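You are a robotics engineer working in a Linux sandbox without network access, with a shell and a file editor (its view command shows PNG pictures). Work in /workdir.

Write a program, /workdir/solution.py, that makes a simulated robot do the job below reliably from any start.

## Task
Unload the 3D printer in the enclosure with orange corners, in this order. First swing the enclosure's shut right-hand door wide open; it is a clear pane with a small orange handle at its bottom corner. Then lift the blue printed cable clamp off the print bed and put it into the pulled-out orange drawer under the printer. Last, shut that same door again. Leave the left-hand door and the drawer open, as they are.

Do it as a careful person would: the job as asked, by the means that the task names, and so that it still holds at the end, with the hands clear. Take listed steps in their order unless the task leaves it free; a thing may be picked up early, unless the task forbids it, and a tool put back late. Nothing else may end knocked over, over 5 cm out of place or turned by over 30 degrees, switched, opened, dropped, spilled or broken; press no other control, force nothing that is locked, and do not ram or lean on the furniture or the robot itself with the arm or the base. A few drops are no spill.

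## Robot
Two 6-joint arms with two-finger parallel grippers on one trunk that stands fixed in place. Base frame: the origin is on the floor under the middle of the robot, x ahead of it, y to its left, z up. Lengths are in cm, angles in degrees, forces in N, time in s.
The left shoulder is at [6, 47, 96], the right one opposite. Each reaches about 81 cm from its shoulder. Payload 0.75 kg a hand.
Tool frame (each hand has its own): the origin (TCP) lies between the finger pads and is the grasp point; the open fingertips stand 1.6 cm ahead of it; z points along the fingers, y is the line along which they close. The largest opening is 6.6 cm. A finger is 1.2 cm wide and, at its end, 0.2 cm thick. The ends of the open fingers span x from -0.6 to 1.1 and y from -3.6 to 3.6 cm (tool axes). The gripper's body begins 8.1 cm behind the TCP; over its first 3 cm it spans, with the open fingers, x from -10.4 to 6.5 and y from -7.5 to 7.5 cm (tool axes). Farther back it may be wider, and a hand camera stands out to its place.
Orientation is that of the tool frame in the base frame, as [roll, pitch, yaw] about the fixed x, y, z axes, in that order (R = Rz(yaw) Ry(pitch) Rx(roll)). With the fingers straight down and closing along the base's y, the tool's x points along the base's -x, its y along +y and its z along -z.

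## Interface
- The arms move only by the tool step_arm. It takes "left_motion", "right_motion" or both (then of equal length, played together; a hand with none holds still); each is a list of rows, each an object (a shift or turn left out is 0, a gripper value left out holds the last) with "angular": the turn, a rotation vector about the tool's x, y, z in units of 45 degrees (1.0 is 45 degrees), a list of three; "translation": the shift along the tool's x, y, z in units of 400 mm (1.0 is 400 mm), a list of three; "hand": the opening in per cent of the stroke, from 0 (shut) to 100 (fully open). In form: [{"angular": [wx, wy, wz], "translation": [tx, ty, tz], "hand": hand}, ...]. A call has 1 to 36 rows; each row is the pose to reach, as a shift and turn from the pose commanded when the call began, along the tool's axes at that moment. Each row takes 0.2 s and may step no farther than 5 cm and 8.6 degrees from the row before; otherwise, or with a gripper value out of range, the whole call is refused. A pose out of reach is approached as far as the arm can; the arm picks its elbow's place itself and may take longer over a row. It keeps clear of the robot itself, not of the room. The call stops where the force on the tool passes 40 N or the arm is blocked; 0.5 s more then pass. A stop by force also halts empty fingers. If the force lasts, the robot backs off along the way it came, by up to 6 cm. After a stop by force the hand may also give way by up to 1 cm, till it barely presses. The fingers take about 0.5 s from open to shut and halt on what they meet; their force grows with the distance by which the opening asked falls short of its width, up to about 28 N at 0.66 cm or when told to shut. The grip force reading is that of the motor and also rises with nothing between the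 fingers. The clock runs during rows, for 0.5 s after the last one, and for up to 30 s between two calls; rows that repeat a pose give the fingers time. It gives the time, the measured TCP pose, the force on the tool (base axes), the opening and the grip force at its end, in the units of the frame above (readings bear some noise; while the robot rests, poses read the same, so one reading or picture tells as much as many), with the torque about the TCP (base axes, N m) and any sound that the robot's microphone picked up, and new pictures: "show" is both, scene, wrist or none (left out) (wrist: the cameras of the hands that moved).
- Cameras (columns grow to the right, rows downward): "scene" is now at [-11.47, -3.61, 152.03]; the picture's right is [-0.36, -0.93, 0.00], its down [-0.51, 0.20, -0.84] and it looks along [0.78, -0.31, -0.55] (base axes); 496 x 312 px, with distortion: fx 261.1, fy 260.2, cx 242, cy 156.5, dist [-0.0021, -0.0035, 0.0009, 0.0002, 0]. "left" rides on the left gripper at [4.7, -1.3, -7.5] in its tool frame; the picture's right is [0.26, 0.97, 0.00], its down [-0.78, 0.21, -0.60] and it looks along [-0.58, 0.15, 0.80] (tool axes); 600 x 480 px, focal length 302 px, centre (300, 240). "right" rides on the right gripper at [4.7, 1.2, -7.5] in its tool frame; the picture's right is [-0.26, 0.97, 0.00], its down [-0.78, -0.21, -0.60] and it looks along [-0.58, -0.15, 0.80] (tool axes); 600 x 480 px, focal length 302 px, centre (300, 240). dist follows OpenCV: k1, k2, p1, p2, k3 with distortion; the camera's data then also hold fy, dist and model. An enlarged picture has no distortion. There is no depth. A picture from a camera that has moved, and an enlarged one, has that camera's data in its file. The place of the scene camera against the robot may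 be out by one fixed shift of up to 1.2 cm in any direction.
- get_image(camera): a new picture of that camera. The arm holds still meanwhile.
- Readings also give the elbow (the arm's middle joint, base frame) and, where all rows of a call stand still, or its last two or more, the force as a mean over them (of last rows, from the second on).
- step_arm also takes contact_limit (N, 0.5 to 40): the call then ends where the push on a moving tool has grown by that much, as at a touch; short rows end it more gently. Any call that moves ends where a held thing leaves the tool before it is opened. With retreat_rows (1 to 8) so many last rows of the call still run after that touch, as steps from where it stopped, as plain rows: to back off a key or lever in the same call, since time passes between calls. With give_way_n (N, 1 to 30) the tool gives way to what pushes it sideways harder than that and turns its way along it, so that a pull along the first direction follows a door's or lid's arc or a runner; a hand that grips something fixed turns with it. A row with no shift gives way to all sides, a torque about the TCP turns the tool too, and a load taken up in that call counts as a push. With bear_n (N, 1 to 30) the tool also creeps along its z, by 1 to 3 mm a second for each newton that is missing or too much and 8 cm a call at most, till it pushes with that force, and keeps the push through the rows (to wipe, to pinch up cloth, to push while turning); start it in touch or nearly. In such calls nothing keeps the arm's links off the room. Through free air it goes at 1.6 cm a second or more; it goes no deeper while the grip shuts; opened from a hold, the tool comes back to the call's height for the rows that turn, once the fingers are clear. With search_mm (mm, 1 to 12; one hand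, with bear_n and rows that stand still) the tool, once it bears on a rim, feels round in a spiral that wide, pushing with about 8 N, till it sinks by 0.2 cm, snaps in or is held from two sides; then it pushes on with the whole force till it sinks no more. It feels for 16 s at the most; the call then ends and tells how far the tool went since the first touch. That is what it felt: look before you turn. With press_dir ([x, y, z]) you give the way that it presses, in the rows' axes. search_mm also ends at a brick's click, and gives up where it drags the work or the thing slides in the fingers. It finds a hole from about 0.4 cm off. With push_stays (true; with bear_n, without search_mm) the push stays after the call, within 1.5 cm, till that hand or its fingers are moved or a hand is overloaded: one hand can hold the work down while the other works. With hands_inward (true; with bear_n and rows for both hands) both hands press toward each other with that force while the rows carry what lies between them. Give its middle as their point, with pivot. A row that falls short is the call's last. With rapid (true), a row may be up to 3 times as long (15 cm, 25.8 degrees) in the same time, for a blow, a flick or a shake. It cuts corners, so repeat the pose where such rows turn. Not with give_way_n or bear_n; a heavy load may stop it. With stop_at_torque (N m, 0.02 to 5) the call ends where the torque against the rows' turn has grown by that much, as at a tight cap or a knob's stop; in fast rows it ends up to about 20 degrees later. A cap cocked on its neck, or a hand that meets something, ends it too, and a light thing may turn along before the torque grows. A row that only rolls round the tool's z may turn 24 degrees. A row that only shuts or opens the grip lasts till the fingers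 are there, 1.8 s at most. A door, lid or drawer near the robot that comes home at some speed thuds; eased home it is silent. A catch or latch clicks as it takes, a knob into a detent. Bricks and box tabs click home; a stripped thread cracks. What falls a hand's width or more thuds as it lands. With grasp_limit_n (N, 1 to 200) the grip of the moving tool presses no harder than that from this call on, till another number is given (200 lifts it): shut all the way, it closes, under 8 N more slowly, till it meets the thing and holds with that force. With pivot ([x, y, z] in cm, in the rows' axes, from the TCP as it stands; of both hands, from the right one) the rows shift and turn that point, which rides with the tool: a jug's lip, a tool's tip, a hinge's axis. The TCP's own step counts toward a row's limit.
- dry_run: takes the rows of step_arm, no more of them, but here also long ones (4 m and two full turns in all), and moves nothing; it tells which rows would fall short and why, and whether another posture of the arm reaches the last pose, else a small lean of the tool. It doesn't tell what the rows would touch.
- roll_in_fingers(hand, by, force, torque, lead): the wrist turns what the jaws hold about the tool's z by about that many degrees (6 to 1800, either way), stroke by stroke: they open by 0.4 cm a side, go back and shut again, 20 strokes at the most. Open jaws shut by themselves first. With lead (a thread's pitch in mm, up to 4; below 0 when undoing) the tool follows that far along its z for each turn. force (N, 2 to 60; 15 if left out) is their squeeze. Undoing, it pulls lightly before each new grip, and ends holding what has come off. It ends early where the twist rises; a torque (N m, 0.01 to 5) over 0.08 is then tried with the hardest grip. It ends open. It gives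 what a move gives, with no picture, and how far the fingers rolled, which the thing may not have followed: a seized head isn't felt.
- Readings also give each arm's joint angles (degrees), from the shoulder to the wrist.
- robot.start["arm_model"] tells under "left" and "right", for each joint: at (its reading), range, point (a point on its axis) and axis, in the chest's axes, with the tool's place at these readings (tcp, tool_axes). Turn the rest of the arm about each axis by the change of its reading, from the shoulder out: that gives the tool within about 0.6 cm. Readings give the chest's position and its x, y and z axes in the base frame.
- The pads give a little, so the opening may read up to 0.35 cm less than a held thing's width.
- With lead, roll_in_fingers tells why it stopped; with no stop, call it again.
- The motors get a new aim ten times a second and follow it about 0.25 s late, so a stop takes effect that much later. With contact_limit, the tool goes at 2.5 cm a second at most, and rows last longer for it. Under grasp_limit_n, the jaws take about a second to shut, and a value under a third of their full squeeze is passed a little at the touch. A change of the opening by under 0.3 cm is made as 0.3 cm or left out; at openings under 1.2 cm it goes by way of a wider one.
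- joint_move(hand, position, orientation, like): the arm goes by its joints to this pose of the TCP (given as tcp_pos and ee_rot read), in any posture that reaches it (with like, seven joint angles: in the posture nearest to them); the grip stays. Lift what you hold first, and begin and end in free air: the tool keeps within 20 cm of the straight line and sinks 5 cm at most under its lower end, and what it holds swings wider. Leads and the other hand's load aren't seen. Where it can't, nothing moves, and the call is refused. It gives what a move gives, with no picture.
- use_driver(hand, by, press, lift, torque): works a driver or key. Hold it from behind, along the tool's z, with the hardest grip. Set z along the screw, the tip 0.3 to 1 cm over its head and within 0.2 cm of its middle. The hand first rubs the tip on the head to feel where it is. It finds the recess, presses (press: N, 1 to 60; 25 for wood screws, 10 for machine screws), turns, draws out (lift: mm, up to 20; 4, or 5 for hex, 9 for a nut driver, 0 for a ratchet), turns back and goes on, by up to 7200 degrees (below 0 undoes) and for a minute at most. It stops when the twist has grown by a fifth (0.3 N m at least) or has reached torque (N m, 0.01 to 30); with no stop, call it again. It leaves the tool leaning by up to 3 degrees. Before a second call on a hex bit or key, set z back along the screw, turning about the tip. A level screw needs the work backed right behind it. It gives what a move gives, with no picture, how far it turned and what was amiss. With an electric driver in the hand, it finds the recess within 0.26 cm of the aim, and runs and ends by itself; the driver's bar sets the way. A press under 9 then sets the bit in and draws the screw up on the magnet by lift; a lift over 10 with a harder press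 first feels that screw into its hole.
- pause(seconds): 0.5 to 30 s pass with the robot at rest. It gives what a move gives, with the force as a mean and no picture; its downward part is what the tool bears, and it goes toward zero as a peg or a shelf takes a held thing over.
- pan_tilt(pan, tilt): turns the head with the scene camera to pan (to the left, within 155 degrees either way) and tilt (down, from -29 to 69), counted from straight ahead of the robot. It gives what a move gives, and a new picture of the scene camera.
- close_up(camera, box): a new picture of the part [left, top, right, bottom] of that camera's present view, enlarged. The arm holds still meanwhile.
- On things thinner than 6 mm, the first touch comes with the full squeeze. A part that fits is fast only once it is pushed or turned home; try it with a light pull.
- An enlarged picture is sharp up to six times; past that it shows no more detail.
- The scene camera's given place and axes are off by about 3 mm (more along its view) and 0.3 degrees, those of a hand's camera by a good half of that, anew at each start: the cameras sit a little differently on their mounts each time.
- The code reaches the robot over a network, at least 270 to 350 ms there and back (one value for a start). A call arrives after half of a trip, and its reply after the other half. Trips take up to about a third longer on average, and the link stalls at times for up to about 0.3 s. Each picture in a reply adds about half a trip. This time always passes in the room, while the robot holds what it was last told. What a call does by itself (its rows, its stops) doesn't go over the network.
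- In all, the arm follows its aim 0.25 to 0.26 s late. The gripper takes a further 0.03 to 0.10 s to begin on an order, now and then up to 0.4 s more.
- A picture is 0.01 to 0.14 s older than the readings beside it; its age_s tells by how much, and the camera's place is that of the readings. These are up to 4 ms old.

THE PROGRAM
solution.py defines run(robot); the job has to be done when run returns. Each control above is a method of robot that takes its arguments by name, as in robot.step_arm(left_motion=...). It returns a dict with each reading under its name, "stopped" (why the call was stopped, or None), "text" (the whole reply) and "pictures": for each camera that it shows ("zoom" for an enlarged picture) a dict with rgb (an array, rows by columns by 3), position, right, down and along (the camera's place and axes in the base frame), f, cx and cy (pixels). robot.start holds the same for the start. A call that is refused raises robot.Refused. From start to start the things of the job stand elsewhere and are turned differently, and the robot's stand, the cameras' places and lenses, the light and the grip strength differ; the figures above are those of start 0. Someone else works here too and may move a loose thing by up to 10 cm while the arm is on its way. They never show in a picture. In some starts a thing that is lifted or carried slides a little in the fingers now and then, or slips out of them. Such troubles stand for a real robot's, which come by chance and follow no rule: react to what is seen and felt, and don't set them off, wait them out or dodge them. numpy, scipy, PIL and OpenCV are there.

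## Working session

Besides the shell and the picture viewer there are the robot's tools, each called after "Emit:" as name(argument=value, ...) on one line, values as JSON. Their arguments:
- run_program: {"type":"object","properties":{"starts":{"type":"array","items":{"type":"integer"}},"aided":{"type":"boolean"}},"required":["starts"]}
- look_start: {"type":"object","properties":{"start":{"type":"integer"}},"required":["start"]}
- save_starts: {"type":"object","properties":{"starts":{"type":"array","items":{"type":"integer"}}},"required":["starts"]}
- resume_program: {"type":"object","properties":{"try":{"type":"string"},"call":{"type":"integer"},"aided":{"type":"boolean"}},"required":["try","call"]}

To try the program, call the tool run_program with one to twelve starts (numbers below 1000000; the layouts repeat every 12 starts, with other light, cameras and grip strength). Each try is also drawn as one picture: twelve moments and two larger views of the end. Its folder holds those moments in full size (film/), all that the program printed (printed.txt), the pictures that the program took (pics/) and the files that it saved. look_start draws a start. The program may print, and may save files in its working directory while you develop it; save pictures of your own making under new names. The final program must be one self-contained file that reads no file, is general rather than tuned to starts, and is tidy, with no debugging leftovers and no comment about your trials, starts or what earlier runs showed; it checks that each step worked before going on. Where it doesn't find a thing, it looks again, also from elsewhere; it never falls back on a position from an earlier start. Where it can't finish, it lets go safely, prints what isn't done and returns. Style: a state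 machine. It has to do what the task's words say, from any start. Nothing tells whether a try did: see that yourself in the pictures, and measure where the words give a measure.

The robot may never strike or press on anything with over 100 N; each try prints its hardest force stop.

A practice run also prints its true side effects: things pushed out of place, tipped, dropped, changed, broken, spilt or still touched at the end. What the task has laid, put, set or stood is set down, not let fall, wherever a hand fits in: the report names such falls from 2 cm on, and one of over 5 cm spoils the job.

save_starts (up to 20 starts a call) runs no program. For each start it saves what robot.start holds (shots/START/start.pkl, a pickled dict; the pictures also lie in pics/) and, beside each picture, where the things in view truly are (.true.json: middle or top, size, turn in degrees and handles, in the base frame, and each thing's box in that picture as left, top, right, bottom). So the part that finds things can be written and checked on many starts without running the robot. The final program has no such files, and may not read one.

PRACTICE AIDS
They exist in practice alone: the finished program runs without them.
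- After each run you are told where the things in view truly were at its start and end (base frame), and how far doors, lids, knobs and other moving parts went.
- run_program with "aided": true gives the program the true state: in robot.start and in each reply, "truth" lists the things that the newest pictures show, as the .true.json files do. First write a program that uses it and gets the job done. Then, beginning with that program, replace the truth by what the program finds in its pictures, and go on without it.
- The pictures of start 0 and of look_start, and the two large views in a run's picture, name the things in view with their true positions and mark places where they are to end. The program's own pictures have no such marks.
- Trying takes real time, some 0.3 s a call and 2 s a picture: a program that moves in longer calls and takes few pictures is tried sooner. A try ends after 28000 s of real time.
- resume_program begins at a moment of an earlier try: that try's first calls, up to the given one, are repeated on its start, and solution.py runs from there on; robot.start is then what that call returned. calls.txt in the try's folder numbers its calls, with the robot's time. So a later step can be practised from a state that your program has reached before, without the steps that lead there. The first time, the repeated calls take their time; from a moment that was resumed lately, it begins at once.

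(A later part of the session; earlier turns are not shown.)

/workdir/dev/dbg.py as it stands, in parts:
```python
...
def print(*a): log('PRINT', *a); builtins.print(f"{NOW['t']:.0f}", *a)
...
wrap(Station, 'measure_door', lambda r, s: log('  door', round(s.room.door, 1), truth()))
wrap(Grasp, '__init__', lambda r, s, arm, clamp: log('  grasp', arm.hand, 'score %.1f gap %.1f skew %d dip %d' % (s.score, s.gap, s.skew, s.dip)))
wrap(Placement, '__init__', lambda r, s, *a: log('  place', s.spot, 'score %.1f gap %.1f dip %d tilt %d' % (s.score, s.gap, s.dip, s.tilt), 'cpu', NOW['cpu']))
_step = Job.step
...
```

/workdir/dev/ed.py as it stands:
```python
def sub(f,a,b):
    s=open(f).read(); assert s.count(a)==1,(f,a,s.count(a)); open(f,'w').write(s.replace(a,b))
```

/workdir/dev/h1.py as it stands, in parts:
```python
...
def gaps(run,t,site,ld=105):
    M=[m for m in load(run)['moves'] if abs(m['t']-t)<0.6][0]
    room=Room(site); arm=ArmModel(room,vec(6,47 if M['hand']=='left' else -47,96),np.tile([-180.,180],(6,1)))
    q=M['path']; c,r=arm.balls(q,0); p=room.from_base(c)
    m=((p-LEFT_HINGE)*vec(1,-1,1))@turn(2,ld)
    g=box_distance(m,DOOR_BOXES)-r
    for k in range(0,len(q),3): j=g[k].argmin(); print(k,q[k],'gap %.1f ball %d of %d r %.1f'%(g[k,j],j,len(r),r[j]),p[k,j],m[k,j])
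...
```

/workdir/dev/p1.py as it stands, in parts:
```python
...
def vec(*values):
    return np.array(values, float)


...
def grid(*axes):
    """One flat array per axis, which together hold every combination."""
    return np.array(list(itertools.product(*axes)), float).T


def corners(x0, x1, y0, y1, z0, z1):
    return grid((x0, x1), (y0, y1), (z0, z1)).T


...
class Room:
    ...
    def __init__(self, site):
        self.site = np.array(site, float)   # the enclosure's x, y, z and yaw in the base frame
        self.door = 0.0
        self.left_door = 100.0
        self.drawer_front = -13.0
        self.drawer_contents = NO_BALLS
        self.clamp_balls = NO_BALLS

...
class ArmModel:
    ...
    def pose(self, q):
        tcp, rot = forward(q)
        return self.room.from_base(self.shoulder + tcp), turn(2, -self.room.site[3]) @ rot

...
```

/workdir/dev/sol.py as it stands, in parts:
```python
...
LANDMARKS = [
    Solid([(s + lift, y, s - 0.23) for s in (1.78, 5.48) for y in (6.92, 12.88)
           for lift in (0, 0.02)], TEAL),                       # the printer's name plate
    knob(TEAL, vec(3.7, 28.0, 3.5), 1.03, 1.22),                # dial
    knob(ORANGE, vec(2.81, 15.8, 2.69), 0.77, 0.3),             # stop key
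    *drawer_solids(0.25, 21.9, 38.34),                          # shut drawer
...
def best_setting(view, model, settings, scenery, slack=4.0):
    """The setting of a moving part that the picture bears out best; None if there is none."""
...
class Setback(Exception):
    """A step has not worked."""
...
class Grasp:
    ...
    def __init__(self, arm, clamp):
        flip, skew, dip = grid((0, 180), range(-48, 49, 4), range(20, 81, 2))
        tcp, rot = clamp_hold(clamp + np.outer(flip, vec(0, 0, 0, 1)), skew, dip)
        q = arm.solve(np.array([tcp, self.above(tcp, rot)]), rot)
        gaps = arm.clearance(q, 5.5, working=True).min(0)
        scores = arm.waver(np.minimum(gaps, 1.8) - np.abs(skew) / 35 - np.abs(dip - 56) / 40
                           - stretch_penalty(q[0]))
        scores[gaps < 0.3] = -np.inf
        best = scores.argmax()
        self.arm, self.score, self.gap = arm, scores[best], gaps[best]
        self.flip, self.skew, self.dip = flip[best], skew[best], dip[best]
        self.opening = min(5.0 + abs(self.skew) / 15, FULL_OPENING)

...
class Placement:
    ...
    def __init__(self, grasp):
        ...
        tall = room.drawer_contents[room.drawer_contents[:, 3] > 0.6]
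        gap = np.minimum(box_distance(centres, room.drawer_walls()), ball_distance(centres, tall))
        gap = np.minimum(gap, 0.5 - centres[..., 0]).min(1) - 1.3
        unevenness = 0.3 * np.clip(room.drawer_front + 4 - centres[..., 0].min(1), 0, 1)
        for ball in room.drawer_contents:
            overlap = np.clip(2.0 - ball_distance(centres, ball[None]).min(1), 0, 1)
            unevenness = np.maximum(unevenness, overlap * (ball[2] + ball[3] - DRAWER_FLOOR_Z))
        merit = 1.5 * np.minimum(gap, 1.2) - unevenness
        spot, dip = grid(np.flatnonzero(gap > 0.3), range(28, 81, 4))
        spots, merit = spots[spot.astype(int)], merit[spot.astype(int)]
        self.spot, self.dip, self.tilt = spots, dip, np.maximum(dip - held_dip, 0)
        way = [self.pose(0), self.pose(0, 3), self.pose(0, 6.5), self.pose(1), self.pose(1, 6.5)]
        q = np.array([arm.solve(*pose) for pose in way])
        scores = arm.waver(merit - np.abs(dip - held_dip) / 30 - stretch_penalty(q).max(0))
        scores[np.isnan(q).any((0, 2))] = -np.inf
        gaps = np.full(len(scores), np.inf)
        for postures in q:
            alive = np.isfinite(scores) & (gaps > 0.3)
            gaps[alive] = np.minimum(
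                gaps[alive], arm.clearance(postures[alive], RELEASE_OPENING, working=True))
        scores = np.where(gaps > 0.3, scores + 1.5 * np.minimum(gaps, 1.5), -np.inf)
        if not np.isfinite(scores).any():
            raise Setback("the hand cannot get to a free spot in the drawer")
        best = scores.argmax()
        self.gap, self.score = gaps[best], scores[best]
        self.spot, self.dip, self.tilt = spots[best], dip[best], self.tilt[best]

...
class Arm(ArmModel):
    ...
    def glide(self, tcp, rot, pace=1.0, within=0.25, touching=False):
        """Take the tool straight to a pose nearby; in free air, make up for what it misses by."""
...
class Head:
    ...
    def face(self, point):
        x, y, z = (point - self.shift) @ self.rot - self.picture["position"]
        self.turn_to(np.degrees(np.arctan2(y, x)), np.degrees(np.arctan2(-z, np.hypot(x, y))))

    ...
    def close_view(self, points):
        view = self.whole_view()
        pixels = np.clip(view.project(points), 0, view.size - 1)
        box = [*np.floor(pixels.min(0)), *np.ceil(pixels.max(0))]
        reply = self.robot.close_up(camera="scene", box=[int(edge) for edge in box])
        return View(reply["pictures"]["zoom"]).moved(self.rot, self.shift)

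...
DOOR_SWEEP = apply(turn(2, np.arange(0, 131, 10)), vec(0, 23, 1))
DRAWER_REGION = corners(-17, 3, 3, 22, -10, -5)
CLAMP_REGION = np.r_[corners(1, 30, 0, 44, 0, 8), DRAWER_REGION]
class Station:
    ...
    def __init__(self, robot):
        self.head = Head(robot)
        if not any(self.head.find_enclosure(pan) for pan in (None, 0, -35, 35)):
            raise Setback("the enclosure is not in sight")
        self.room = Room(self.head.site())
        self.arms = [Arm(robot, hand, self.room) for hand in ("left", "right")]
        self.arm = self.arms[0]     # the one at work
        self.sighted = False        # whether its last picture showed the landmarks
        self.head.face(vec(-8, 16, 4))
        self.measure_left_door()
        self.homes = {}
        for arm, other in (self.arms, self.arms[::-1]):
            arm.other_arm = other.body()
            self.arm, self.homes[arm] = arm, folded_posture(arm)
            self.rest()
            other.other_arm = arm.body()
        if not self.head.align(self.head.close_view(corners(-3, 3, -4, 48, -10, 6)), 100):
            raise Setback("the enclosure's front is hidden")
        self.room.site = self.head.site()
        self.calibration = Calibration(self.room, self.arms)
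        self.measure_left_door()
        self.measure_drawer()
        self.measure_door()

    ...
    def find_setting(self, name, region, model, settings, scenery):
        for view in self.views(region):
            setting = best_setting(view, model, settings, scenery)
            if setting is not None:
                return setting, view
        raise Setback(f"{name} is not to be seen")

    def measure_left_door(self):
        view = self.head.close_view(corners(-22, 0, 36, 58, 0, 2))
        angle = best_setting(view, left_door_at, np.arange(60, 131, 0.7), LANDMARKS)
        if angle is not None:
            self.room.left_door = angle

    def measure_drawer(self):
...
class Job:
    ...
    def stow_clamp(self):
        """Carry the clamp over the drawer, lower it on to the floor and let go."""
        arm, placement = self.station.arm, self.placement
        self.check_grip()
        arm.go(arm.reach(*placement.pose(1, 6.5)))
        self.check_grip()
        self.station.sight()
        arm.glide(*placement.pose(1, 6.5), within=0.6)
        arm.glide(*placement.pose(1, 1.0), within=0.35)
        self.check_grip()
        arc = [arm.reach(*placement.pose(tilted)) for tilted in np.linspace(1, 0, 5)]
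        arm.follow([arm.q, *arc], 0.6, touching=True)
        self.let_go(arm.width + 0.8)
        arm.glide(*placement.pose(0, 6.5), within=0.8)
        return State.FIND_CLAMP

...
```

```bash
cd /workdir/dev; for f in ../runs/0{29,30,31,32,33}_*/log.txt; do s=$(echo $f | sed 's/.*start\([0-9]*\).*/\1/'); echo "L$((s%12)) $s $(awk '/== PULL_DOOR/{exit} /setting/{printf "%s ", $NF}' $f)"; done | sort -V
```

```text
L0 216 104.21 104.43 -12.94 0.93 
L0 228 104.43 104.54 -12.87 0.49 
L0 264 104.47 104.61 -12.9 0.48 
L1 145 103.93 104.59 -12.88 0.97 
L1 145 104.03 105.22 -12.87 0.59 
L1 205 104.04 105.65 -12.87 0.51 
L1 265 104.09 105.21 -12.88 0.89 
L2 134 104.46 105.18 -12.82 0.52 
L2 170 104.34 104.69 -12.87 0.49 
L2 206 104.43 104.44 -12.8 0.48 
L2 218 104.37 104.45 -12.85 0.5 
L2 266 105.18 104.63 -12.89 0.51 
L3 207 105.24 104.38 -12.65 0.48 
L3 267 103.92 104.4 -12.88 0.51 
L4 124 104.08 104.94 -12.62 0.5 
L4 208 105.21 106.1 -12.75 0.48 
L4 268 103.72 105.53 -12.71 0.45 
L5 209 105.26 104.43 -12.84 0.46 
L5 221 105.07 105.11 -12.81 0.48 
L5 221 105.08 105.08 -12.83 0.47 
L5 269 105.21 104.42 -12.97 0.59 
L6 210 105.13 105.19 -12.8 0.18 
L6 270 100.97 100.98 -12.94 0.5 
L7 103 None 104.79 -12.86 0.47 
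L7 211 105.2 105.32 -12.91 0.34 
L7 211 105.22 105.24 -12.9 0.32 
L7 211 105.22 105.25 -12.9 0.32 
L7 223 103.66 105.31 -12.75 0.15 
L7 235 104.8 105.09 -12.91 0.45 
L7 247 99.6 100.23 -12.91 0.46 
L7 259 103.54 104.37 -12.85 0.48 
L7 271 104.18 105.34 -12.85 0.36 
L8 176 104.44 104.51 -12.74 0.38 
L8 212 104.45 104.48 -12.86 0.44 
L8 212 104.46 104.46 -12.86 0.39 
L8 224 105.13 105.15 -12.83 0.4 
L8 236 105.05 104.45 -12.87 0.47 
L8 248 None 105.13 -12.62 0.16 
L8 260 105.14 104.45 -12.87 0.51 
L9 117 103.9 105.19 -12.72 0.48 
L9 189 104.16 104.46 -12.72 0.51 
L9 261 104.67 105.5 -12.8 0.58 
L10 214 104.12 104.7 -12.88 0.94 
L10 262 104.39 105.55 -12.87 0.52 
L11 215 104.39 104.54 -12.87 0.51 
L11 263 105.83 105.11 -12.88 0.41 
```

```bash
cd /workdir/dev; cat > /tmp/e.py <<'EOF'
from ed import sub
sub('p6.py', '''        arm.glide(*placement.pose(1, 1.0), within=0.35)
''', '''        arm.glide(*placement.pose(1, 1.0), touching=True)
''')
sub('p6.py', 'arm.glide(*placement.pose(1, 6.5), within=0.6)', 'arm.glide(*placement.pose(1, 6.5), within=0.5)')
sub('p1.py', '''        self.left_door = 100.0
        self.drawer_front = -13.0
''', '''        self.left_door = 100.0              # until they are measured: standing open,
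        self.drawer_front = -16.0           # and as far out as it goes
''')
sub('p5.py', '''DRAWER_REGION =''', '''LEFT_DOOR_SWEEP, LEFT_DOOR_ANGLES = corners(-22, 0, 36, 58, 0, 2), np.arange(60, 131, 0.7)
DRAWER_REGION =''')
sub('p5.py', '''        self.head.face(vec(-8, 16, 4))
        self.measure_left_door()
''', '''        self.head.face(vec(-8, 16, 4))
        self.glance_at_left_door()
''')
sub('p5.py', '''    def measure_left_door(self):
        view = self.head.close_view(corners(-22, 0, 36, 58, 0, 2))
        angle = best_setting(view, left_door_at, np.arange(60, 131, 0.7), LANDMARKS)
        if angle is not None:
            self.room.left_door = angle
''', '''    def glance_at_left_door(self):
        """A first look, for folding the arms up; till then, one of them may hide the door."""
        view = self.head.close_view(LEFT_DOOR_SWEEP)
        angle = best_setting(view, left_door_at, LEFT_DOOR_ANGLES, LANDMARKS)
        if angle is not None:
            self.room.left_door = angle

    def measure_left_door(self):
        self.room.left_door, _ = self.find_setting(
            "the left door", LEFT_DOOR_SWEEP, left_door_at, LEFT_DOOR_ANGLES, LANDMARKS)
''')
sub('p3.py', '''        spot, dip = grid(np.flatnonzero(gap > 0.3), range(28, 81, 4))
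''', '''        if gap.max() <= 0.3:
            raise Setback("there is no free spot in the drawer")
        spot, dip = grid(np.flatnonzero(gap > 0.3), range(28, 81, 4))
''')
sub('p3.py', '''        self.arm, self.score, self.gap = arm, scores[best], gaps[best]
''', '''        self.arm, self.score = arm, scores[best]
''')
sub('p3.py', '''        self.gap, self.score = gaps[best], scores[best]
''', '')
sub('dbg.py', """'score %.1f gap %.1f skew %d dip %d' % (s.score, s.gap, s.skew, s.dip)""", """'score %.1f skew %d dip %d' % (s.score, s.skew, s.dip)""")
sub('dbg.py', """'score %.1f gap %.1f dip %d tilt %d' % (s.score, s.gap, s.dip, s.tilt)""", """'dip %d tilt %d' % (s.dip, s.tilt)""")
EOF
PYTHONPATH=. python /tmp/e.py; ./build.sh dbg.py; python -c "import sol"; awk 'length>100' sol.py; python -m pyflakes sol.py 2>&1 | head; python - <<'EOF'
import re,ast,collections
s=open('/workdir/dev/sol.py').read(); t=ast.parse(s)
words=collections.Counter(re.findall(r'[A-Za-z_]\w*',s))
names={n.name for n in ast.walk(t) if isinstance(n,(ast.FunctionDef,ast.ClassDef))}|{n.id for n in ast.walk(t) if isinstance(n,ast.Name) and isinstance(n.ctx,ast.Store)}
print('used once:',sorted(n for n in names if words[n]==1))
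st={n.attr for n in ast.walk(t) if isinstance(n,ast.Attribute) and isinstance(n.ctx,ast.Store)}; ld={n.attr for n in ast.walk(t) if isinstance(n,ast.Attribute) and isinstance(n.ctx,ast.Load)}
print('attrs never read:',st-ld)
EOF
sed -n '/def spot_clamp/,/def rake_clamp/p' sol.py
```

```text
python3.13: No module named pyflakes
used once: ['choose_step', 'give_up', 'pick_clamp', 'press_home', 'pull_door', 'rake_clamp', 'recover', 'run', 'stow_clamp', 'survey', 'swing_back', 'widen_door']
attrs never read: {'force'}
    def spot_clamp(self):
        """Correct the clamp's pose by the camera of the hand that is close to it."""
        view = self.station.sight()
        seen = refine_clamp(view, self.clamp, (0.6, 0.6, 0.6, 0.1, 0.1, 3), search=True)
        if clamp_overlap(view, seen) < 0.33 or np.linalg.norm((seen - self.clamp)[:3]) > 1.8:
            raise Setback("the clamp is no longer where it was")
        self.clamp = seen

    def pick_clamp(self):
        """Take the clamp and lift it. One that lies askew is only turned, to be taken afresh."""
        grasp = best_plan(Grasp(arm, self.clamp) for arm in self.station.arms)
        if not np.isfinite(grasp.score):
            return State.RAKE_CLAMP
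        self.grasp, self.placement = grasp, Placement(grasp)
        arm = self.station.employ(grasp.arm)
        arm.grip(grasp.opening)
        arm.go(arm.reach(*grasp.pose(self.clamp, 1.0)))
        for away in (0.45, 0.0):
            self.spot_clamp()
            arm.glide(*grasp.pose(self.clamp, away), within=0.5, touching=away == 0)
        choosy = self.visits[State.PICK_CLAMP] < 8
        arm.grip(TURNING_OPENING if choosy and abs(grasp.skew) > MOST_SKEW else 0)
        if arm.holds(SQUARE_WIDTHS if choosy else CLAMP_WIDTHS):
            self.holding, arm.load, self.room.clamp_balls = True, grasp.load(), NO_BALLS
        elif arm.width > CLAMP_WIDTHS[0]:
            arm.grip(grasp.opening)
        else:
            raise Setback("the fingers have missed the clamp")
        arm.glide(*grasp.pose(self.clamp, 1.0), within=0.8)
        return State.STOW_CLAMP if self.holding else State.FIND_CLAMP

    def rake_clamp(self):
```

Emit:
run_program(starts=[264,272,273,274,275,276,278,281], aided=true)

```text
start 264: the program ran to its end; ended at 233 s after 84 calls; force stops 0; side effects: none; picture: runs/034_start264/film.png
truly, at the start (base frame, cm): orange enclosure right door middle [54.4, -8.9, 114.6], turned to 0.0 degrees (shut 0.0, open 130.0); blue cable clamp middle [63.0, 4.1, 100.5], turned -105.0 degrees; orange tool drawer middle [50.3, -7.4, 84.0], slid to 13.0 (shut 0.0, open 16.0); orange enclosure left door middle [44.1, 27.4, 114.6], turned to 105.0 degrees (shut 0.0, open 130.0); orange enclosure power button middle [54.0, 27.7, 97.9], slid to -0.0 (shut 0.0, open 0.3); black enclosure left door middle [49.3, -51.1, 123.0], turned to 99.0 degrees (shut 0.0, open 130.0); hex key middle [46.0, -7.2, 83.3], turned -86.0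 degrees; stubby screwdriver middle [52.5, -7.2, 84.7], turned -95.0 degrees; orange enclosure printer dial middle [57.7, 8.4, 96.9], turned to -50.0 degrees (shut -50.0, open 50.0); black enclosure power button middle [58.6, -50.0, 102.6], slid to -0.0 (shut 0.0, open 0.3)
truly, at the end (base frame, cm): orange enclosure right door middle [54.4, -8.9, 114.6], turned to -0.0 degrees (shut 0.0, open 130.0); blue cable clamp middle [47.7, -6.9, 84.0], turned -165.0 degrees; orange tool drawer middle [50.1, -7.4, 84.0], slid to 13.23 (shut 0.0, open 16.0); black enclosure left door middle [49.3, -51.1, 123.0], turned to 99.0 degrees (shut 0.0, open 130.0); orange enclosure left door middle [44.1, 27.4, 114.6], turned to 105.0 degrees (shut 0.0, open 130.0); black enclosure power button middle [58.6, -50.0, 102.6], slid to -0.0 (shut 0.0, open 0.3); orange enclosure power button middle [54.0, 27.7, 97.9], slid to -0.0 (shut 0.0, open 0.3)
truly, parts that move: orange enclosure right door turns from 0 (shut) to 130 (open) degrees: 0 at the start, 0 to 130 on the way, -0 at the end; orange tool drawer slides from 0 (shut) to 160 (open) mm: 130 at the start, 130 to 132.3 on the way, 132.3 at the end; orange enclosure left door turns from 0 (shut) to 130 (open) degrees: 105 at the start, 105 to 105 on the way, 105 at the end; orange enclosure power button slides from 0 (shut) to 3 (open) mm: -0 at the start, -0 to -0 on the way, -0 at the end; black enclosure left door turns from 0 (shut) to 130 (open) degrees: 99 at the start, 99 to 99 on the way, 99 at the end; orange enclosure printer dial turns from -50 (shut) to 50 (open) degrees: -50 at the start, -50 to -50 on the way, -50 at the end; black enclosure power button slides from 0 (shut) to 3 (open) mm: -0 at the start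, -0 to -0 on the way, -0 at the end; orange enclosure printer stop key slides from 0 (shut) to 2 (open) mm: -0 at the start, -0 to -0 on the way, -0 at the end
232 Done: the clamp is in the drawer and the door is shut.

start 272: the program ran to its end; ended at 309 s after 101 calls; force stops 0; side effects: none; picture: runs/034_start272/film.png
truly, at the start (base frame, cm): orange enclosure right door middle [44.4, -13.9, 114.6], turned to 0.0 degrees (shut 0.0, open 130.0); blue cable clamp middle [58.7, -0.5, 100.5], turned 58.0 degrees; orange tool drawer middle [40.3, -12.4, 84.0], slid to 13.0 (shut 0.0, open 16.0); orange enclosure left door middle [34.1, 22.4, 114.6], turned to 105.0 degrees (shut 0.0, open 130.0); black enclosure left door middle [39.3, -56.1, 123.0], turned to 99.0 degrees (shut 0.0, open 130.0); black enclosure power button middle [48.6, -55.0, 102.6], slid to -0.0 (shut 0.0, open 0.3); orange enclosure power button middle [44.0, 22.7, 97.9], slid to -0.0 (shut 0.0, open 0.3); pink nozzle label middle [51.4, -52.4, 136.6], turned -90.0 degrees; hex key middle [36.0, -12.2, 83.3], turned -86.0 degrees; stubby screwdriver middle [42.5, -12.2, 84.7], turned -95.0 degrees; yellow pliers middle [60.0, -51.4, 92.1], turned -90.0 degrees; filament feed tube middle [70.3, -20.2, 129.8]; textured steel sheet middle [60.2, -5.1, 99.5], turned -90.0 degrees; orange enclosure printer dial middle [47.7, 3.4, 96.9], turned to -50.0 degrees (shut -50.0, open 50.0); orange enclosure print bed middle [61.0, -5.1, 98.9], slid to -15.0 (shut -15.0, open 5.0)
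truly, at the end (base frame, cm): orange enclosure right door middle [44.4, -13.9, 114.6], turned to 0.0 degrees (shut 0.0, open 130.0); blue cable clamp middle [38.1, -12.3, 84.0], turned 18.0 degrees; orange tool drawer middle [40.3, -12.4, 84.0], slid to 13.05 (shut 0.0, open 16.0); black enclosure left door middle [39.3, -56.1, 123.0], turned to 99.0 degrees (shut 0.0, open 130.0); orange enclosure left door middle [34.1, 22.4, 114.6], turned to 105.0 degrees (shut 0.0, open 130.0); black enclosure power button middle [48.6, -55.0, 102.6], slid to -0.0 (shut 0.0, open 0.3); orange enclosure power button middle [44.0, 22.7, 97.9], slid to -0.0 (shut 0.0, open 0.3); black enclosure printer dial middle [51.9, -74.8, 101.4], turned to -50.0 degrees (shut -50.0, open 50.0); print spatula middle [52.3, -51.1, 85.2], turned -90.0 degrees
truly, parts that move: orange enclosure right door turns from 0 (shut) to 130 (open) degrees: 0 at the start, 0 to 130 on the way, 0 at the end; orange tool drawer slides from 0 (shut) to 160 (open) mm: 130 at the start, 130 to 130.5 on the way, 130.5 at the end; orange enclosure left door turns from 0 (shut) to 130 (open) degrees: 105 at the start, 105 to 105 on the way, 105 at the end; black enclosure left door turns from 0 (shut) to 130 (open) degrees: 99 at the start, 99 to 99 on the way, 99 at the end; black enclosure power button slides from 0 (shut) to 3 (open) mm: -0 at the start, -0 to -0 on the way, -0 at the end; orange enclosure power button slides from 0 (shut) to 3 (open) mm: -0 at the start, -0 to -0 on the way, -0 at the end; orange enclosure printer dial turns from -50 (shut) to 50 (open) degrees: -50 at the start, -50 to -50 on the way, -50 at the end; orange enclosure print bed slides from -150 (shut) to 50 (open) mm: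 -150 at the start, -150 to -150 on the way, -150 at the end
113 Setback in PICK_CLAMP: there is no free way for the arm
308 Done: the clamp is in the drawer and the door is shut.

start 273: the program ran to its end; ended at 267 s after 102 calls; force stops 3, the hardest at 40 N; side effects: none; picture: runs/034_start273/film.png
truly, at the start (base frame, cm): orange enclosure right door middle [44.4, 16.1, 114.6], turned to 0.0 degrees (shut 0.0, open 130.0); blue cable clamp middle [58.8, 21.7, 100.5], turned -77.0 degrees; orange tool drawer middle [40.3, 17.6, 84.0], slid to 13.0 (shut 0.0, open 16.0); orange enclosure left door middle [34.1, 52.4, 114.6], turned to 105.0 degrees (shut 0.0, open 130.0); black enclosure left door middle [39.3, -26.1, 123.0], turned to 99.0 degrees (shut 0.0, open 130.0); black enclosure right door middle [49.0, -62.0, 123.0], turned to 0.0 degrees (shut 0.0, open 130.0); black enclosure printer dial middle [51.9, -44.8, 101.4], turned to -50.0 degrees (shut -50.0, open 50.0); orange enclosure printer dial middle [47.7, 33.4, 96.9], turned to -50.0 degrees (shut -50.0, open 50.0); orange enclosure printer start key middle [48.6, 21.2, 97.4], slid to -0.0 (shut 0.0, open 0.2); black enclosure printer stop key middle [51.3, -57.0, 100.3], slid to -0.0 (shut 0.0, open 0.2); orange enclosure printer stop key middle [47.1, 21.2, 95.8], slid to -0.0 (shut 0.0, open 0.2); black enclosure printer start key middle [52.8, -57.0, 101.9], slid to -0.0 (shut 0.0, open 0.2); black enclosure power button middle [48.6, -25.0, 102.6], slid to -0.0 (shut 0.0, open 0.3); orange enclosure power button middle [44.0, 52.7, 97.9], slid to -0.0 (shut 0.0, open 0.3); textured steel sheet middle [60.2, 24.9, 99.5], turned -90.0 degrees; hex key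 middle [36.0, 17.8, 83.3], turned -86.0 degrees
truly, at the end (base frame, cm): orange enclosure right door middle [44.4, 16.1, 114.6], turned to -0.0 degrees (shut 0.0, open 130.0); blue cable clamp middle [38.3, 16.6, 84.0], turned -155.0 degrees; orange tool drawer middle [40.3, 17.6, 84.0], slid to 13.0 (shut 0.0, open 16.0); orange enclosure left door middle [34.1, 52.4, 114.6], turned to 105.0 degrees (shut 0.0, open 130.0); orange enclosure power button middle [44.0, 52.7, 97.9], slid to -0.0 (shut 0.0, open 0.3); black enclosure left door middle [39.3, -26.1, 123.0], turned to 99.0 degrees (shut 0.0, open 130.0); orange enclosure printer dial middle [47.7, 33.4, 96.9], turned to -50.0 degrees (shut -50.0, open 50.0); black enclosure printer dial middle [51.9, -44.8, 101.4], turned to -50.0 degrees (shut -50.0, open 50.0); black enclosure right door middle [49.0, -62.0, 123.0], turned to 0.0 degrees (shut 0.0, open 130.0); black enclosure printer stop key middle [51.3, -57.0, 100.3], slid to -0.0 (shut 0.0, open 0.2); black enclosure printer start key middle [52.8, -57.0, 101.9], slid to -0.0 (shut 0.0, open 0.2); black enclosure power button middle [48.6, -25.0, 102.6], slid to -0.0 (shut 0.0, open 0.3); hex key middle [36.0, 17.8, 83.3], turned -86.0 degrees; stubby screwdriver middle [42.5, 17.8, 84.7], turned -95.0 degrees; orange nozzle drawer middle [53.3, 35.5, 84.0], slid to 0.0 (shut 0.0, open 16.0)
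truly, parts that move: orange enclosure right door turns from 0 (shut) to 130 (open) degrees: 0 at the start, 0 to 129 on the way, -0 at the end; orange tool drawer slides from 0 (shut) to 160 (open) mm: 130 at the start, 130 to 130 on the way, 130 at the end; orange enclosure left door turns from 0 (shut) to 130 (open) degrees: 105 at the start, 105 to 105 on the way, 105 at the end; black enclosure left door turns from 0 (shut) to 130 (open) degrees: 99 at the start, 99 to 99 on the way, 99 at the end; black enclosure right door turns from 0 (shut) to 130 (open) degrees: 0 at the start, 0 to 0 on the way, 0 at the end; black enclosure printer dial turns from -50 (shut) to 50 (open) degrees: -50 at the start, -50 to -50 on the way, -50 at the end; orange enclosure printer dial turns from -50 (shut) to 50 (open) degrees: -50 at the start, -50 to -50 on the way, -50 at the end; orange enclosure printer start key slides from 0 (shut) to 2 (open) mm: -0 at the start, -0 to -0 on the way, -0 at the end
127 Setback in PICK_CLAMP: the clamp is no longer where it was
266 Done: the clamp is in the drawer and the door is shut.

start 274: the program ran to its end; ended at 220 s after 82 calls; force stops 0; side effects: none; picture: runs/034_start274/film.png
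truly, at the start (base frame, cm): orange enclosure right door middle [44.4, 16.1, 114.6], turned to 0.0 degrees (shut 0.0, open 130.0); blue cable clamp middle [55.4, 23.9, 100.5], turned 64.0 degrees; orange tool drawer middle [40.3, 17.6, 84.0], slid to 13.0 (shut 0.0, open 16.0); orange enclosure left door middle [34.1, 52.4, 114.6], turned to 105.0 degrees (shut 0.0, open 130.0); black enclosure left door middle [39.3, -26.1, 123.0], turned to 99.0 degrees (shut 0.0, open 130.0); black enclosure right door middle [49.0, -62.0, 123.0], turned to 0.0 degrees (shut 0.0, open 130.0); orange enclosure printer dial middle [47.7, 33.4, 96.9], turned to -50.0 degrees (shut -50.0, open 50.0); black enclosure printer dial middle [51.9, -44.8, 101.4], turned to -50.0 degrees (shut -50.0, open 50.0); black enclosure printer stop key middle [51.3, -57.0, 100.3], slid to -0.0 (shut 0.0, open 0.2); black enclosure printer start key middle [52.8, -57.0, 101.9], slid to -0.0 (shut 0.0, open 0.2); orange enclosure power button middle [44.0, 52.7, 97.9], slid to -0.0 (shut 0.0, open 0.3); black enclosure power button middle [48.6, -25.0, 102.6], slid to -0.0 (shut 0.0, open 0.3); textured steel sheet middle [60.2, 24.9, 99.5], turned -90.0 degrees; orange enclosure print bed middle [61.0, 24.9, 98.9], slid to -15.0 (shut -15.0, open 5.0); stubby screwdriver middle [42.5, 17.8, 84.7], turned -95.0 degrees; hex key middle [36.0, 17.8, 83.3], turned -86.0 degrees
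truly, at the end (base frame, cm): orange enclosure right door middle [44.4, 16.1, 114.6], turned to -0.0 degrees (shut 0.0, open 130.0); blue cable clamp middle [38.5, 16.3, 84.0], turned 26.0 degrees; orange tool drawer middle [40.3, 17.6, 84.0], slid to 13.0 (shut 0.0, open 16.0); orange enclosure left door middle [34.1, 52.4, 114.6], turned to 105.0 degrees (shut 0.0, open 130.0); black enclosure left door middle [39.3, -26.1, 123.0], turned to 99.0 degrees (shut 0.0, open 130.0); orange enclosure power button middle [44.0, 52.7, 97.9], slid to -0.0 (shut 0.0, open 0.3); black enclosure printer dial middle [51.9, -44.8, 101.4], turned to -50.0 degrees (shut -50.0, open 50.0); orange enclosure printer dial middle [47.7, 33.4, 96.9], turned to -50.0 degrees (shut -50.0, open 50.0); black enclosure right door middle [49.0, -62.0, 123.0], turned to 0.0 degrees (shut 0.0, open 130.0); black enclosure printer stop key middle [51.3, -57.0, 100.3], slid to -0.0 (shut 0.0, open 0.2); black enclosure printer start key middle [52.8, -57.0, 101.9], slid to -0.0 (shut 0.0, open 0.2); black enclosure power button middle [48.6, -25.0, 102.6], slid to -0.0 (shut 0.0, open 0.3); hex key middle [36.0, 17.8, 83.3], turned -86.0 degrees; stubby screwdriver middle [42.5, 17.8, 84.7], turned -95.0 degrees; orange nozzle drawer middle [53.3, 35.5, 84.0], slid to 0.0 (shut 0.0, open 16.0)
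truly, parts that move: orange enclosure right door turns from 0 (shut) to 130 (open) degrees: 0 at the start, 0 to 130 on the way, -0 at the end; orange tool drawer slides from 0 (shut) to 160 (open) mm: 130 at the start, 130 to 130 on the way, 130 at the end; orange enclosure left door turns from 0 (shut) to 130 (open) degrees: 105 at the start, 105 to 105 on the way, 105 at the end; black enclosure left door turns from 0 (shut) to 130 (open) degrees: 99 at the start, 99 to 99 on the way, 99 at the end; black enclosure right door turns from 0 (shut) to 130 (open) degrees: 0 at the start, 0 to 0 on the way, 0 at the end; orange enclosure printer dial turns from -50 (shut) to 50 (open) degrees: -50 at the start, -50 to -50 on the way, -50 at the end; black enclosure printer dial turns from -50 (shut) to 50 (open) degrees: -50 at the start, -50 to -50 on the way, -50 at the end; black enclosure printer stop key slides from 0 (shut) to 2 (open) mm: -0 at the start, -0 to -0 on the way, -0 at the end
219 Done: the clamp is in the drawer and the door is shut.

start 275: the program ran to its end; ended at 280 s after 94 calls; force stops 0; side effects: none; picture: runs/034_start275/film.png
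truly, at the start (base frame, cm): orange enclosure right door middle [44.4, -13.9, 114.6], turned to 0.0 degrees (shut 0.0, open 130.0); blue cable clamp middle [58.7, -2.8, 100.5], turned -90.0 degrees; orange tool drawer middle [40.3, -12.4, 84.0], slid to 13.0 (shut 0.0, open 16.0); orange enclosure left door middle [34.1, 22.4, 114.6], turned to 105.0 degrees (shut 0.0, open 130.0); black enclosure left door middle [39.3, -56.1, 123.0], turned to 99.0 degrees (shut 0.0, open 130.0); orange enclosure power button middle [44.0, 22.7, 97.9], slid to -0.0 (shut 0.0, open 0.3); pink nozzle label middle [51.4, -52.4, 136.6], turned -90.0 degrees; hex key middle [36.0, -12.2, 83.3], turned -86.0 degrees; stubby screwdriver middle [42.5, -12.2, 84.7], turned -95.0 degrees; orange enclosure printer dial middle [47.7, 3.4, 96.9], turned to -50.0 degrees (shut -50.0, open 50.0); textured steel sheet middle [60.2, -5.1, 99.5], turned -90.0 degrees
truly, at the end (base frame, cm): orange enclosure right door middle [44.4, -13.9, 114.6], turned to 0.0 degrees (shut 0.0, open 130.0); blue cable clamp middle [37.9, -12.5, 84.0], turned -163.0 degrees; orange tool drawer middle [40.2, -12.4, 84.0], slid to 13.17 (shut 0.0, open 16.0); black enclosure left door middle [39.3, -56.1, 123.0], turned to 99.0 degrees (shut 0.0, open 130.0); orange enclosure left door middle [34.1, 22.4, 114.6], turned to 105.0 degrees (shut 0.0, open 130.0); black enclosure power button middle [48.6, -55.0, 102.6], slid to -0.0 (shut 0.0, open 0.3); orange enclosure power button middle [44.0, 22.7, 97.9], slid to -0.0 (shut 0.0, open 0.3); black enclosure printer dial middle [51.9, -74.8, 101.4], turned to -50.0 degrees (shut -50.0, open 50.0); print spatula middle [52.3, -51.1, 85.2], turned -90.0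 degrees
truly, parts that move: orange enclosure right door turns from 0 (shut) to 130 (open) degrees: 0 at the start, 0 to 130 on the way, 0 at the end; orange tool drawer slides from 0 (shut) to 160 (open) mm: 130 at the start, 130 to 131.7 on the way, 131.7 at the end; orange enclosure left door turns from 0 (shut) to 130 (open) degrees: 105 at the start, 105 to 105 on the way, 105 at the end; black enclosure left door turns from 0 (shut) to 130 (open) degrees: 99 at the start, 99 to 99 on the way, 99 at the end; orange enclosure power button slides from 0 (shut) to 3 (open) mm: -0 at the start, -0 to -0 on the way, -0 at the end; orange enclosure printer dial turns from -50 (shut) to 50 (open) degrees: -50 at the start, -50 to -50 on the way, -50 at the end; black enclosure printer dial turns from -50 (shut) to 50 (open) degrees: -50 at the start, -50 to -50 on the way, -50 at the end; orange enclosure printer stop key slides from 0 (shut) to 2 (open) mm: -0 at the start, -0 to -0 on the way, -0 at the end
124 Setback in PICK_CLAMP: there is no free way for the arm
140 Setback in PICK_CLAMP: there is no free way for the arm
279 Done: the clamp is in the drawer and the door is shut.

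start 276: the program ran to its end; ended at 257 s after 92 calls; force stops 0; side effects: none; picture: runs/034_start276/film.png
truly, at the start (base frame, cm): orange enclosure right door middle [54.4, -8.9, 114.6], turned to 0.0 degrees (shut 0.0, open 130.0); blue cable clamp middle [63.0, 4.1, 100.5], turned -105.0 degrees; orange tool drawer middle [50.3, -7.4, 84.0], slid to 13.0 (shut 0.0, open 16.0); orange enclosure left door middle [44.1, 27.4, 114.6], turned to 105.0 degrees (shut 0.0, open 130.0); orange enclosure power button middle [54.0, 27.7, 97.9], slid to -0.0 (shut 0.0, open 0.3); black enclosure left door middle [49.3, -51.1, 123.0], turned to 99.0 degrees (shut 0.0, open 130.0); hex key middle [46.0, -7.2, 83.3], turned -86.0 degrees; stubby screwdriver middle [52.5, -7.2, 84.7], turned -95.0 degrees; black enclosure power button middle [58.6, -50.0, 102.6], slid to -0.0 (shut 0.0, open 0.3); orange enclosure printer dial middle [57.7, 8.4, 96.9], turned to -50.0 degrees (shut -50.0, open 50.0)
truly, at the end (base frame, cm): orange enclosure right door middle [54.4, -8.9, 114.6], turned to 0.0 degrees (shut 0.0, open 130.0); blue cable clamp middle [48.0, -7.6, 84.0], turned -163.0 degrees; orange tool drawer middle [50.1, -7.4, 84.0], slid to 13.2 (shut 0.0, open 16.0); black enclosure left door middle [49.3, -51.1, 123.0], turned to 99.0 degrees (shut 0.0, open 130.0); orange enclosure left door middle [44.1, 27.4, 114.6], turned to 105.0 degrees (shut 0.0, open 130.0); black enclosure power button middle [58.6, -50.0, 102.6], slid to -0.0 (shut 0.0, open 0.3); orange enclosure power button middle [54.0, 27.7, 97.9], slid to -0.0 (shut 0.0, open 0.3)
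truly, parts that move: orange enclosure right door turns from 0 (shut) to 130 (open) degrees: 0 at the start, 0 to 129.3 on the way, 0 at the end; orange tool drawer slides from 0 (shut) to 160 (open) mm: 130 at the start, 130 to 132 on the way, 132 at the end; orange enclosure left door turns from 0 (shut) to 130 (open) degrees: 105 at the start, 105 to 105 on the way, 105 at the end; orange enclosure power button slides from 0 (shut) to 3 (open) mm: -0 at the start, -0 to -0 on the way, -0 at the end; black enclosure left door turns from 0 (shut) to 130 (open) degrees: 99 at the start, 99 to 99 on the way, 99 at the end; black enclosure power button slides from 0 (shut) to 3 (open) mm: -0 at the start, -0 to -0 on the way, -0 at the end; orange enclosure printer dial turns from -50 (shut) to 50 (open) degrees: -50 at the start, -50 to -50 on the way, -50 at the end; orange enclosure printer stop key slides from 0 (shut) to 2 (open) mm: -0 at the start, -0 to -0 on the way, -0 at the end
116 Setback in PICK_CLAMP: the clamp is no longer where it was
257 Done: the clamp is in the drawer and the door is shut.

start 278: the program ran to its end; ended at 239 s after 80 calls; force stops 0; side effects: none; picture: runs/034_start278/film.png
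truly, at the start (base frame, cm): orange enclosure right door middle [49.4, -8.9, 114.6], turned to 0.0 degrees (shut 0.0, open 130.0); blue cable clamp middle [58.0, 8.4, 100.5], turned -108.0 degrees; orange tool drawer middle [45.3, -7.4, 84.0], slid to 13.0 (shut 0.0, open 16.0); orange enclosure left door middle [39.1, 27.4, 114.6], turned to 105.0 degrees (shut 0.0, open 130.0); orange enclosure power button middle [49.0, 27.7, 97.9], slid to -0.0 (shut 0.0, open 0.3); orange enclosure printer stop key middle [52.1, -3.8, 95.8], slid to -0.0 (shut 0.0, open 0.2); orange enclosure printer start key middle [53.6, -3.8, 97.4], slid to -0.0 (shut 0.0, open 0.2); hex key middle [41.0, -7.2, 83.3], turned -86.0 degrees; stubby screwdriver middle [47.5, -7.2, 84.7], turned -95.0 degrees; orange enclosure printer dial middle [52.7, 8.4, 96.9], turned to -50.0 degrees (shut -50.0, open 50.0); black enclosure left door middle [44.3, -51.1, 123.0], turned to 99.0 degrees (shut 0.0, open 130.0)
truly, at the end (base frame, cm): orange enclosure right door middle [49.4, -8.9, 114.6], turned to -0.0 degrees (shut 0.0, open 130.0); blue cable clamp middle [43.0, -7.0, 84.0], turned -164.0 degrees; orange tool drawer middle [45.1, -7.4, 84.0], slid to 13.21 (shut 0.0, open 16.0); black enclosure left door middle [44.3, -51.1, 123.0], turned to 99.0 degrees (shut 0.0, open 130.0); orange enclosure left door middle [39.1, 27.4, 114.6], turned to 105.0 degrees (shut 0.0, open 130.0); black enclosure power button middle [53.6, -50.0, 102.6], slid to -0.0 (shut 0.0, open 0.3); orange enclosure power button middle [49.0, 27.7, 97.9], slid to -0.0 (shut 0.0, open 0.3); pink nozzle label middle [56.4, -47.4, 136.6], turned -90.0 degrees; black enclosure printer dial middle [56.9, -69.8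, 101.4], turned to -50.0 degrees (shut -50.0, open 50.0)
truly, parts that move: orange enclosure right door turns from 0 (shut) to 130 (open) degrees: 0 at the start, 0 to 127.1 on the way, -0 at the end; orange tool drawer slides from 0 (shut) to 160 (open) mm: 130 at the start, 130 to 132.1 on the way, 132.1 at the end; orange enclosure left door turns from 0 (shut) to 130 (open) degrees: 105 at the start, 105 to 105 on the way, 105 at the end; orange enclosure power button slides from 0 (shut) to 3 (open) mm: -0 at the start, -0 to -0 on the way, -0 at the end; orange enclosure printer stop key slides from 0 (shut) to 2 (open) mm: -0 at the start, -0 to -0 on the way, -0 at the end; orange enclosure printer start key slides from 0 (shut) to 2 (open) mm: -0 at the start, -0 to -0 on the way, -0 at the end; orange enclosure printer dial turns from -50 (shut) to 50 (open) degrees: -50 at the start, -50 to -50 on the way, -50 at the end; black enclosure left door turns from 0 (shut) to 130 (open) degrees: 99 at the start, 99 to 99 on the way, 99 at the end
238 Done: the clamp is in the drawer and the door is shut.

start 281: the program ran to its end; ended at 237 s after 81 calls; force stops 0; side effects: none; picture: runs/034_start281/film.png
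truly, at the start (base frame, cm): orange enclosure right door middle [49.4, -8.9, 114.6], turned to 0.0 degrees (shut 0.0, open 130.0); blue cable clamp middle [55.9, 6.4, 100.5], turned -127.0 degrees; orange tool drawer middle [45.3, -7.4, 84.0], slid to 13.0 (shut 0.0, open 16.0); orange enclosure left door middle [39.1, 27.4, 114.6], turned to 105.0 degrees (shut 0.0, open 130.0); orange enclosure power button middle [49.0, 27.7, 97.9], slid to -0.0 (shut 0.0, open 0.3); black enclosure left door middle [44.3, -51.1, 123.0], turned to 99.0 degrees (shut 0.0, open 130.0); hex key middle [41.0, -7.2, 83.3], turned -86.0 degrees; black enclosure power button middle [53.6, -50.0, 102.6], slid to -0.0 (shut 0.0, open 0.3); stubby screwdriver middle [47.5, -7.2, 84.7], turned -95.0 degrees; pink nozzle label middle [56.4, -47.4, 136.6], turned -90.0 degrees; orange enclosure printer dial middle [52.7, 8.4, 96.9], turned to -50.0 degrees (shut -50.0, open 50.0)
truly, at the end (base frame, cm): orange enclosure right door middle [49.4, -8.9, 114.6], turned to 0.0 degrees (shut 0.0, open 130.0); blue cable clamp middle [43.1, -6.3, 84.0], turned -163.0 degrees; orange tool drawer middle [45.3, -7.4, 84.0], slid to 13.0 (shut 0.0, open 16.0); black enclosure left door middle [44.3, -51.1, 123.0], turned to 99.0 degrees (shut 0.0, open 130.0); orange enclosure left door middle [39.1, 27.4, 114.6], turned to 105.0 degrees (shut 0.0, open 130.0); black enclosure power button middle [53.6, -50.0, 102.6], slid to -0.0 (shut 0.0, open 0.3); orange enclosure power button middle [49.0, 27.7, 97.9], slid to -0.0 (shut 0.0, open 0.3); pink nozzle label middle [56.4, -47.4, 136.6], turned -90.0 degrees; black enclosure printer dial middle [56.9, -69.8, 101.4], turned to -50.0 degrees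 (shut -50.0, open 50.0)
truly, parts that move: orange enclosure right door turns from 0 (shut) to 130 (open) degrees: 0 at the start, 0 to 127.1 on the way, 0 at the end; orange tool drawer slides from 0 (shut) to 160 (open) mm: 130 at the start, 130 to 130 on the way, 130 at the end; orange enclosure left door turns from 0 (shut) to 130 (open) degrees: 105 at the start, 105 to 105 on the way, 105 at the end; orange enclosure power button slides from 0 (shut) to 3 (open) mm: -0 at the start, -0 to -0 on the way, -0 at the end; black enclosure left door turns from 0 (shut) to 130 (open) degrees: 99 at the start, 99 to 99 on the way, 99 at the end; black enclosure power button slides from 0 (shut) to 3 (open) mm: -0 at the start, -0 to -0 on the way, -0 at the end; orange enclosure printer dial turns from -50 (shut) to 50 (open) degrees: -50 at the start, -50 to -50 on the way, -50 at the end; black enclosure printer dial turns from -50 (shut) to 50 (open) degrees: -50 at the start, -50 to -50 on the way, -50 at the end
236 Done: the clamp is in the drawer and the door is shut.
```

```bash
cd /workdir/dev; ls; wc -l p*.py; ls ../runs | tail -30
```

```text
ba.pkl
build.sh
c1.py
c2.py
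c3.py
c4.py
c5.py
c6.py
c7.py
d1.py
d2.py
d3.py
d4.py
dbg.py
e1.py
e2.py
e3.py
e4.py
e5.py
e6.py
e7.py
ed.py
f1.py
fits.pkl
force.py
g0.py
g1.py
g2.py
g3.py
g4.py
g5.py
g6.py
grips.py
h1.py
h2.py
h3.py
h4.py
lib.py
mk.sh
model.py
old_p1.py
old_p5.py
p1.py
p2.py
p3.py
p4.py
p5.py
p6.py
sheet.py
show.py
sol.py
sol_a.py
sol_old.py
t1.py
t10.py
t11.py
t12.py
t13.py
t14.py
t15.py
t16.py
t17.py
t2.py
t3.py
t4.py
t5.py
t6.py
t7.py
t8.py
t9.py
v1.py
v2.py
v3.py
v4.py
vis.py
  290 p1.py
  409 p2.py
  304 p3.py
  302 p4.py
  126 p5.py
  289 p6.py
 1720 total
031_start224
031_start228
031_start235
031_start236
032_start211
032_start221
032_start247
032_start248
032_start259
032_start260
033_start221
033_start261
033_start262
033_start263
033_start264
033_start265
033_start266
033_start267
033_start268
033_start269
033_start270
033_start271
034_start264
034_start272
034_start273
034_start274
034_start275
034_start276
034_start278
034_start281
```

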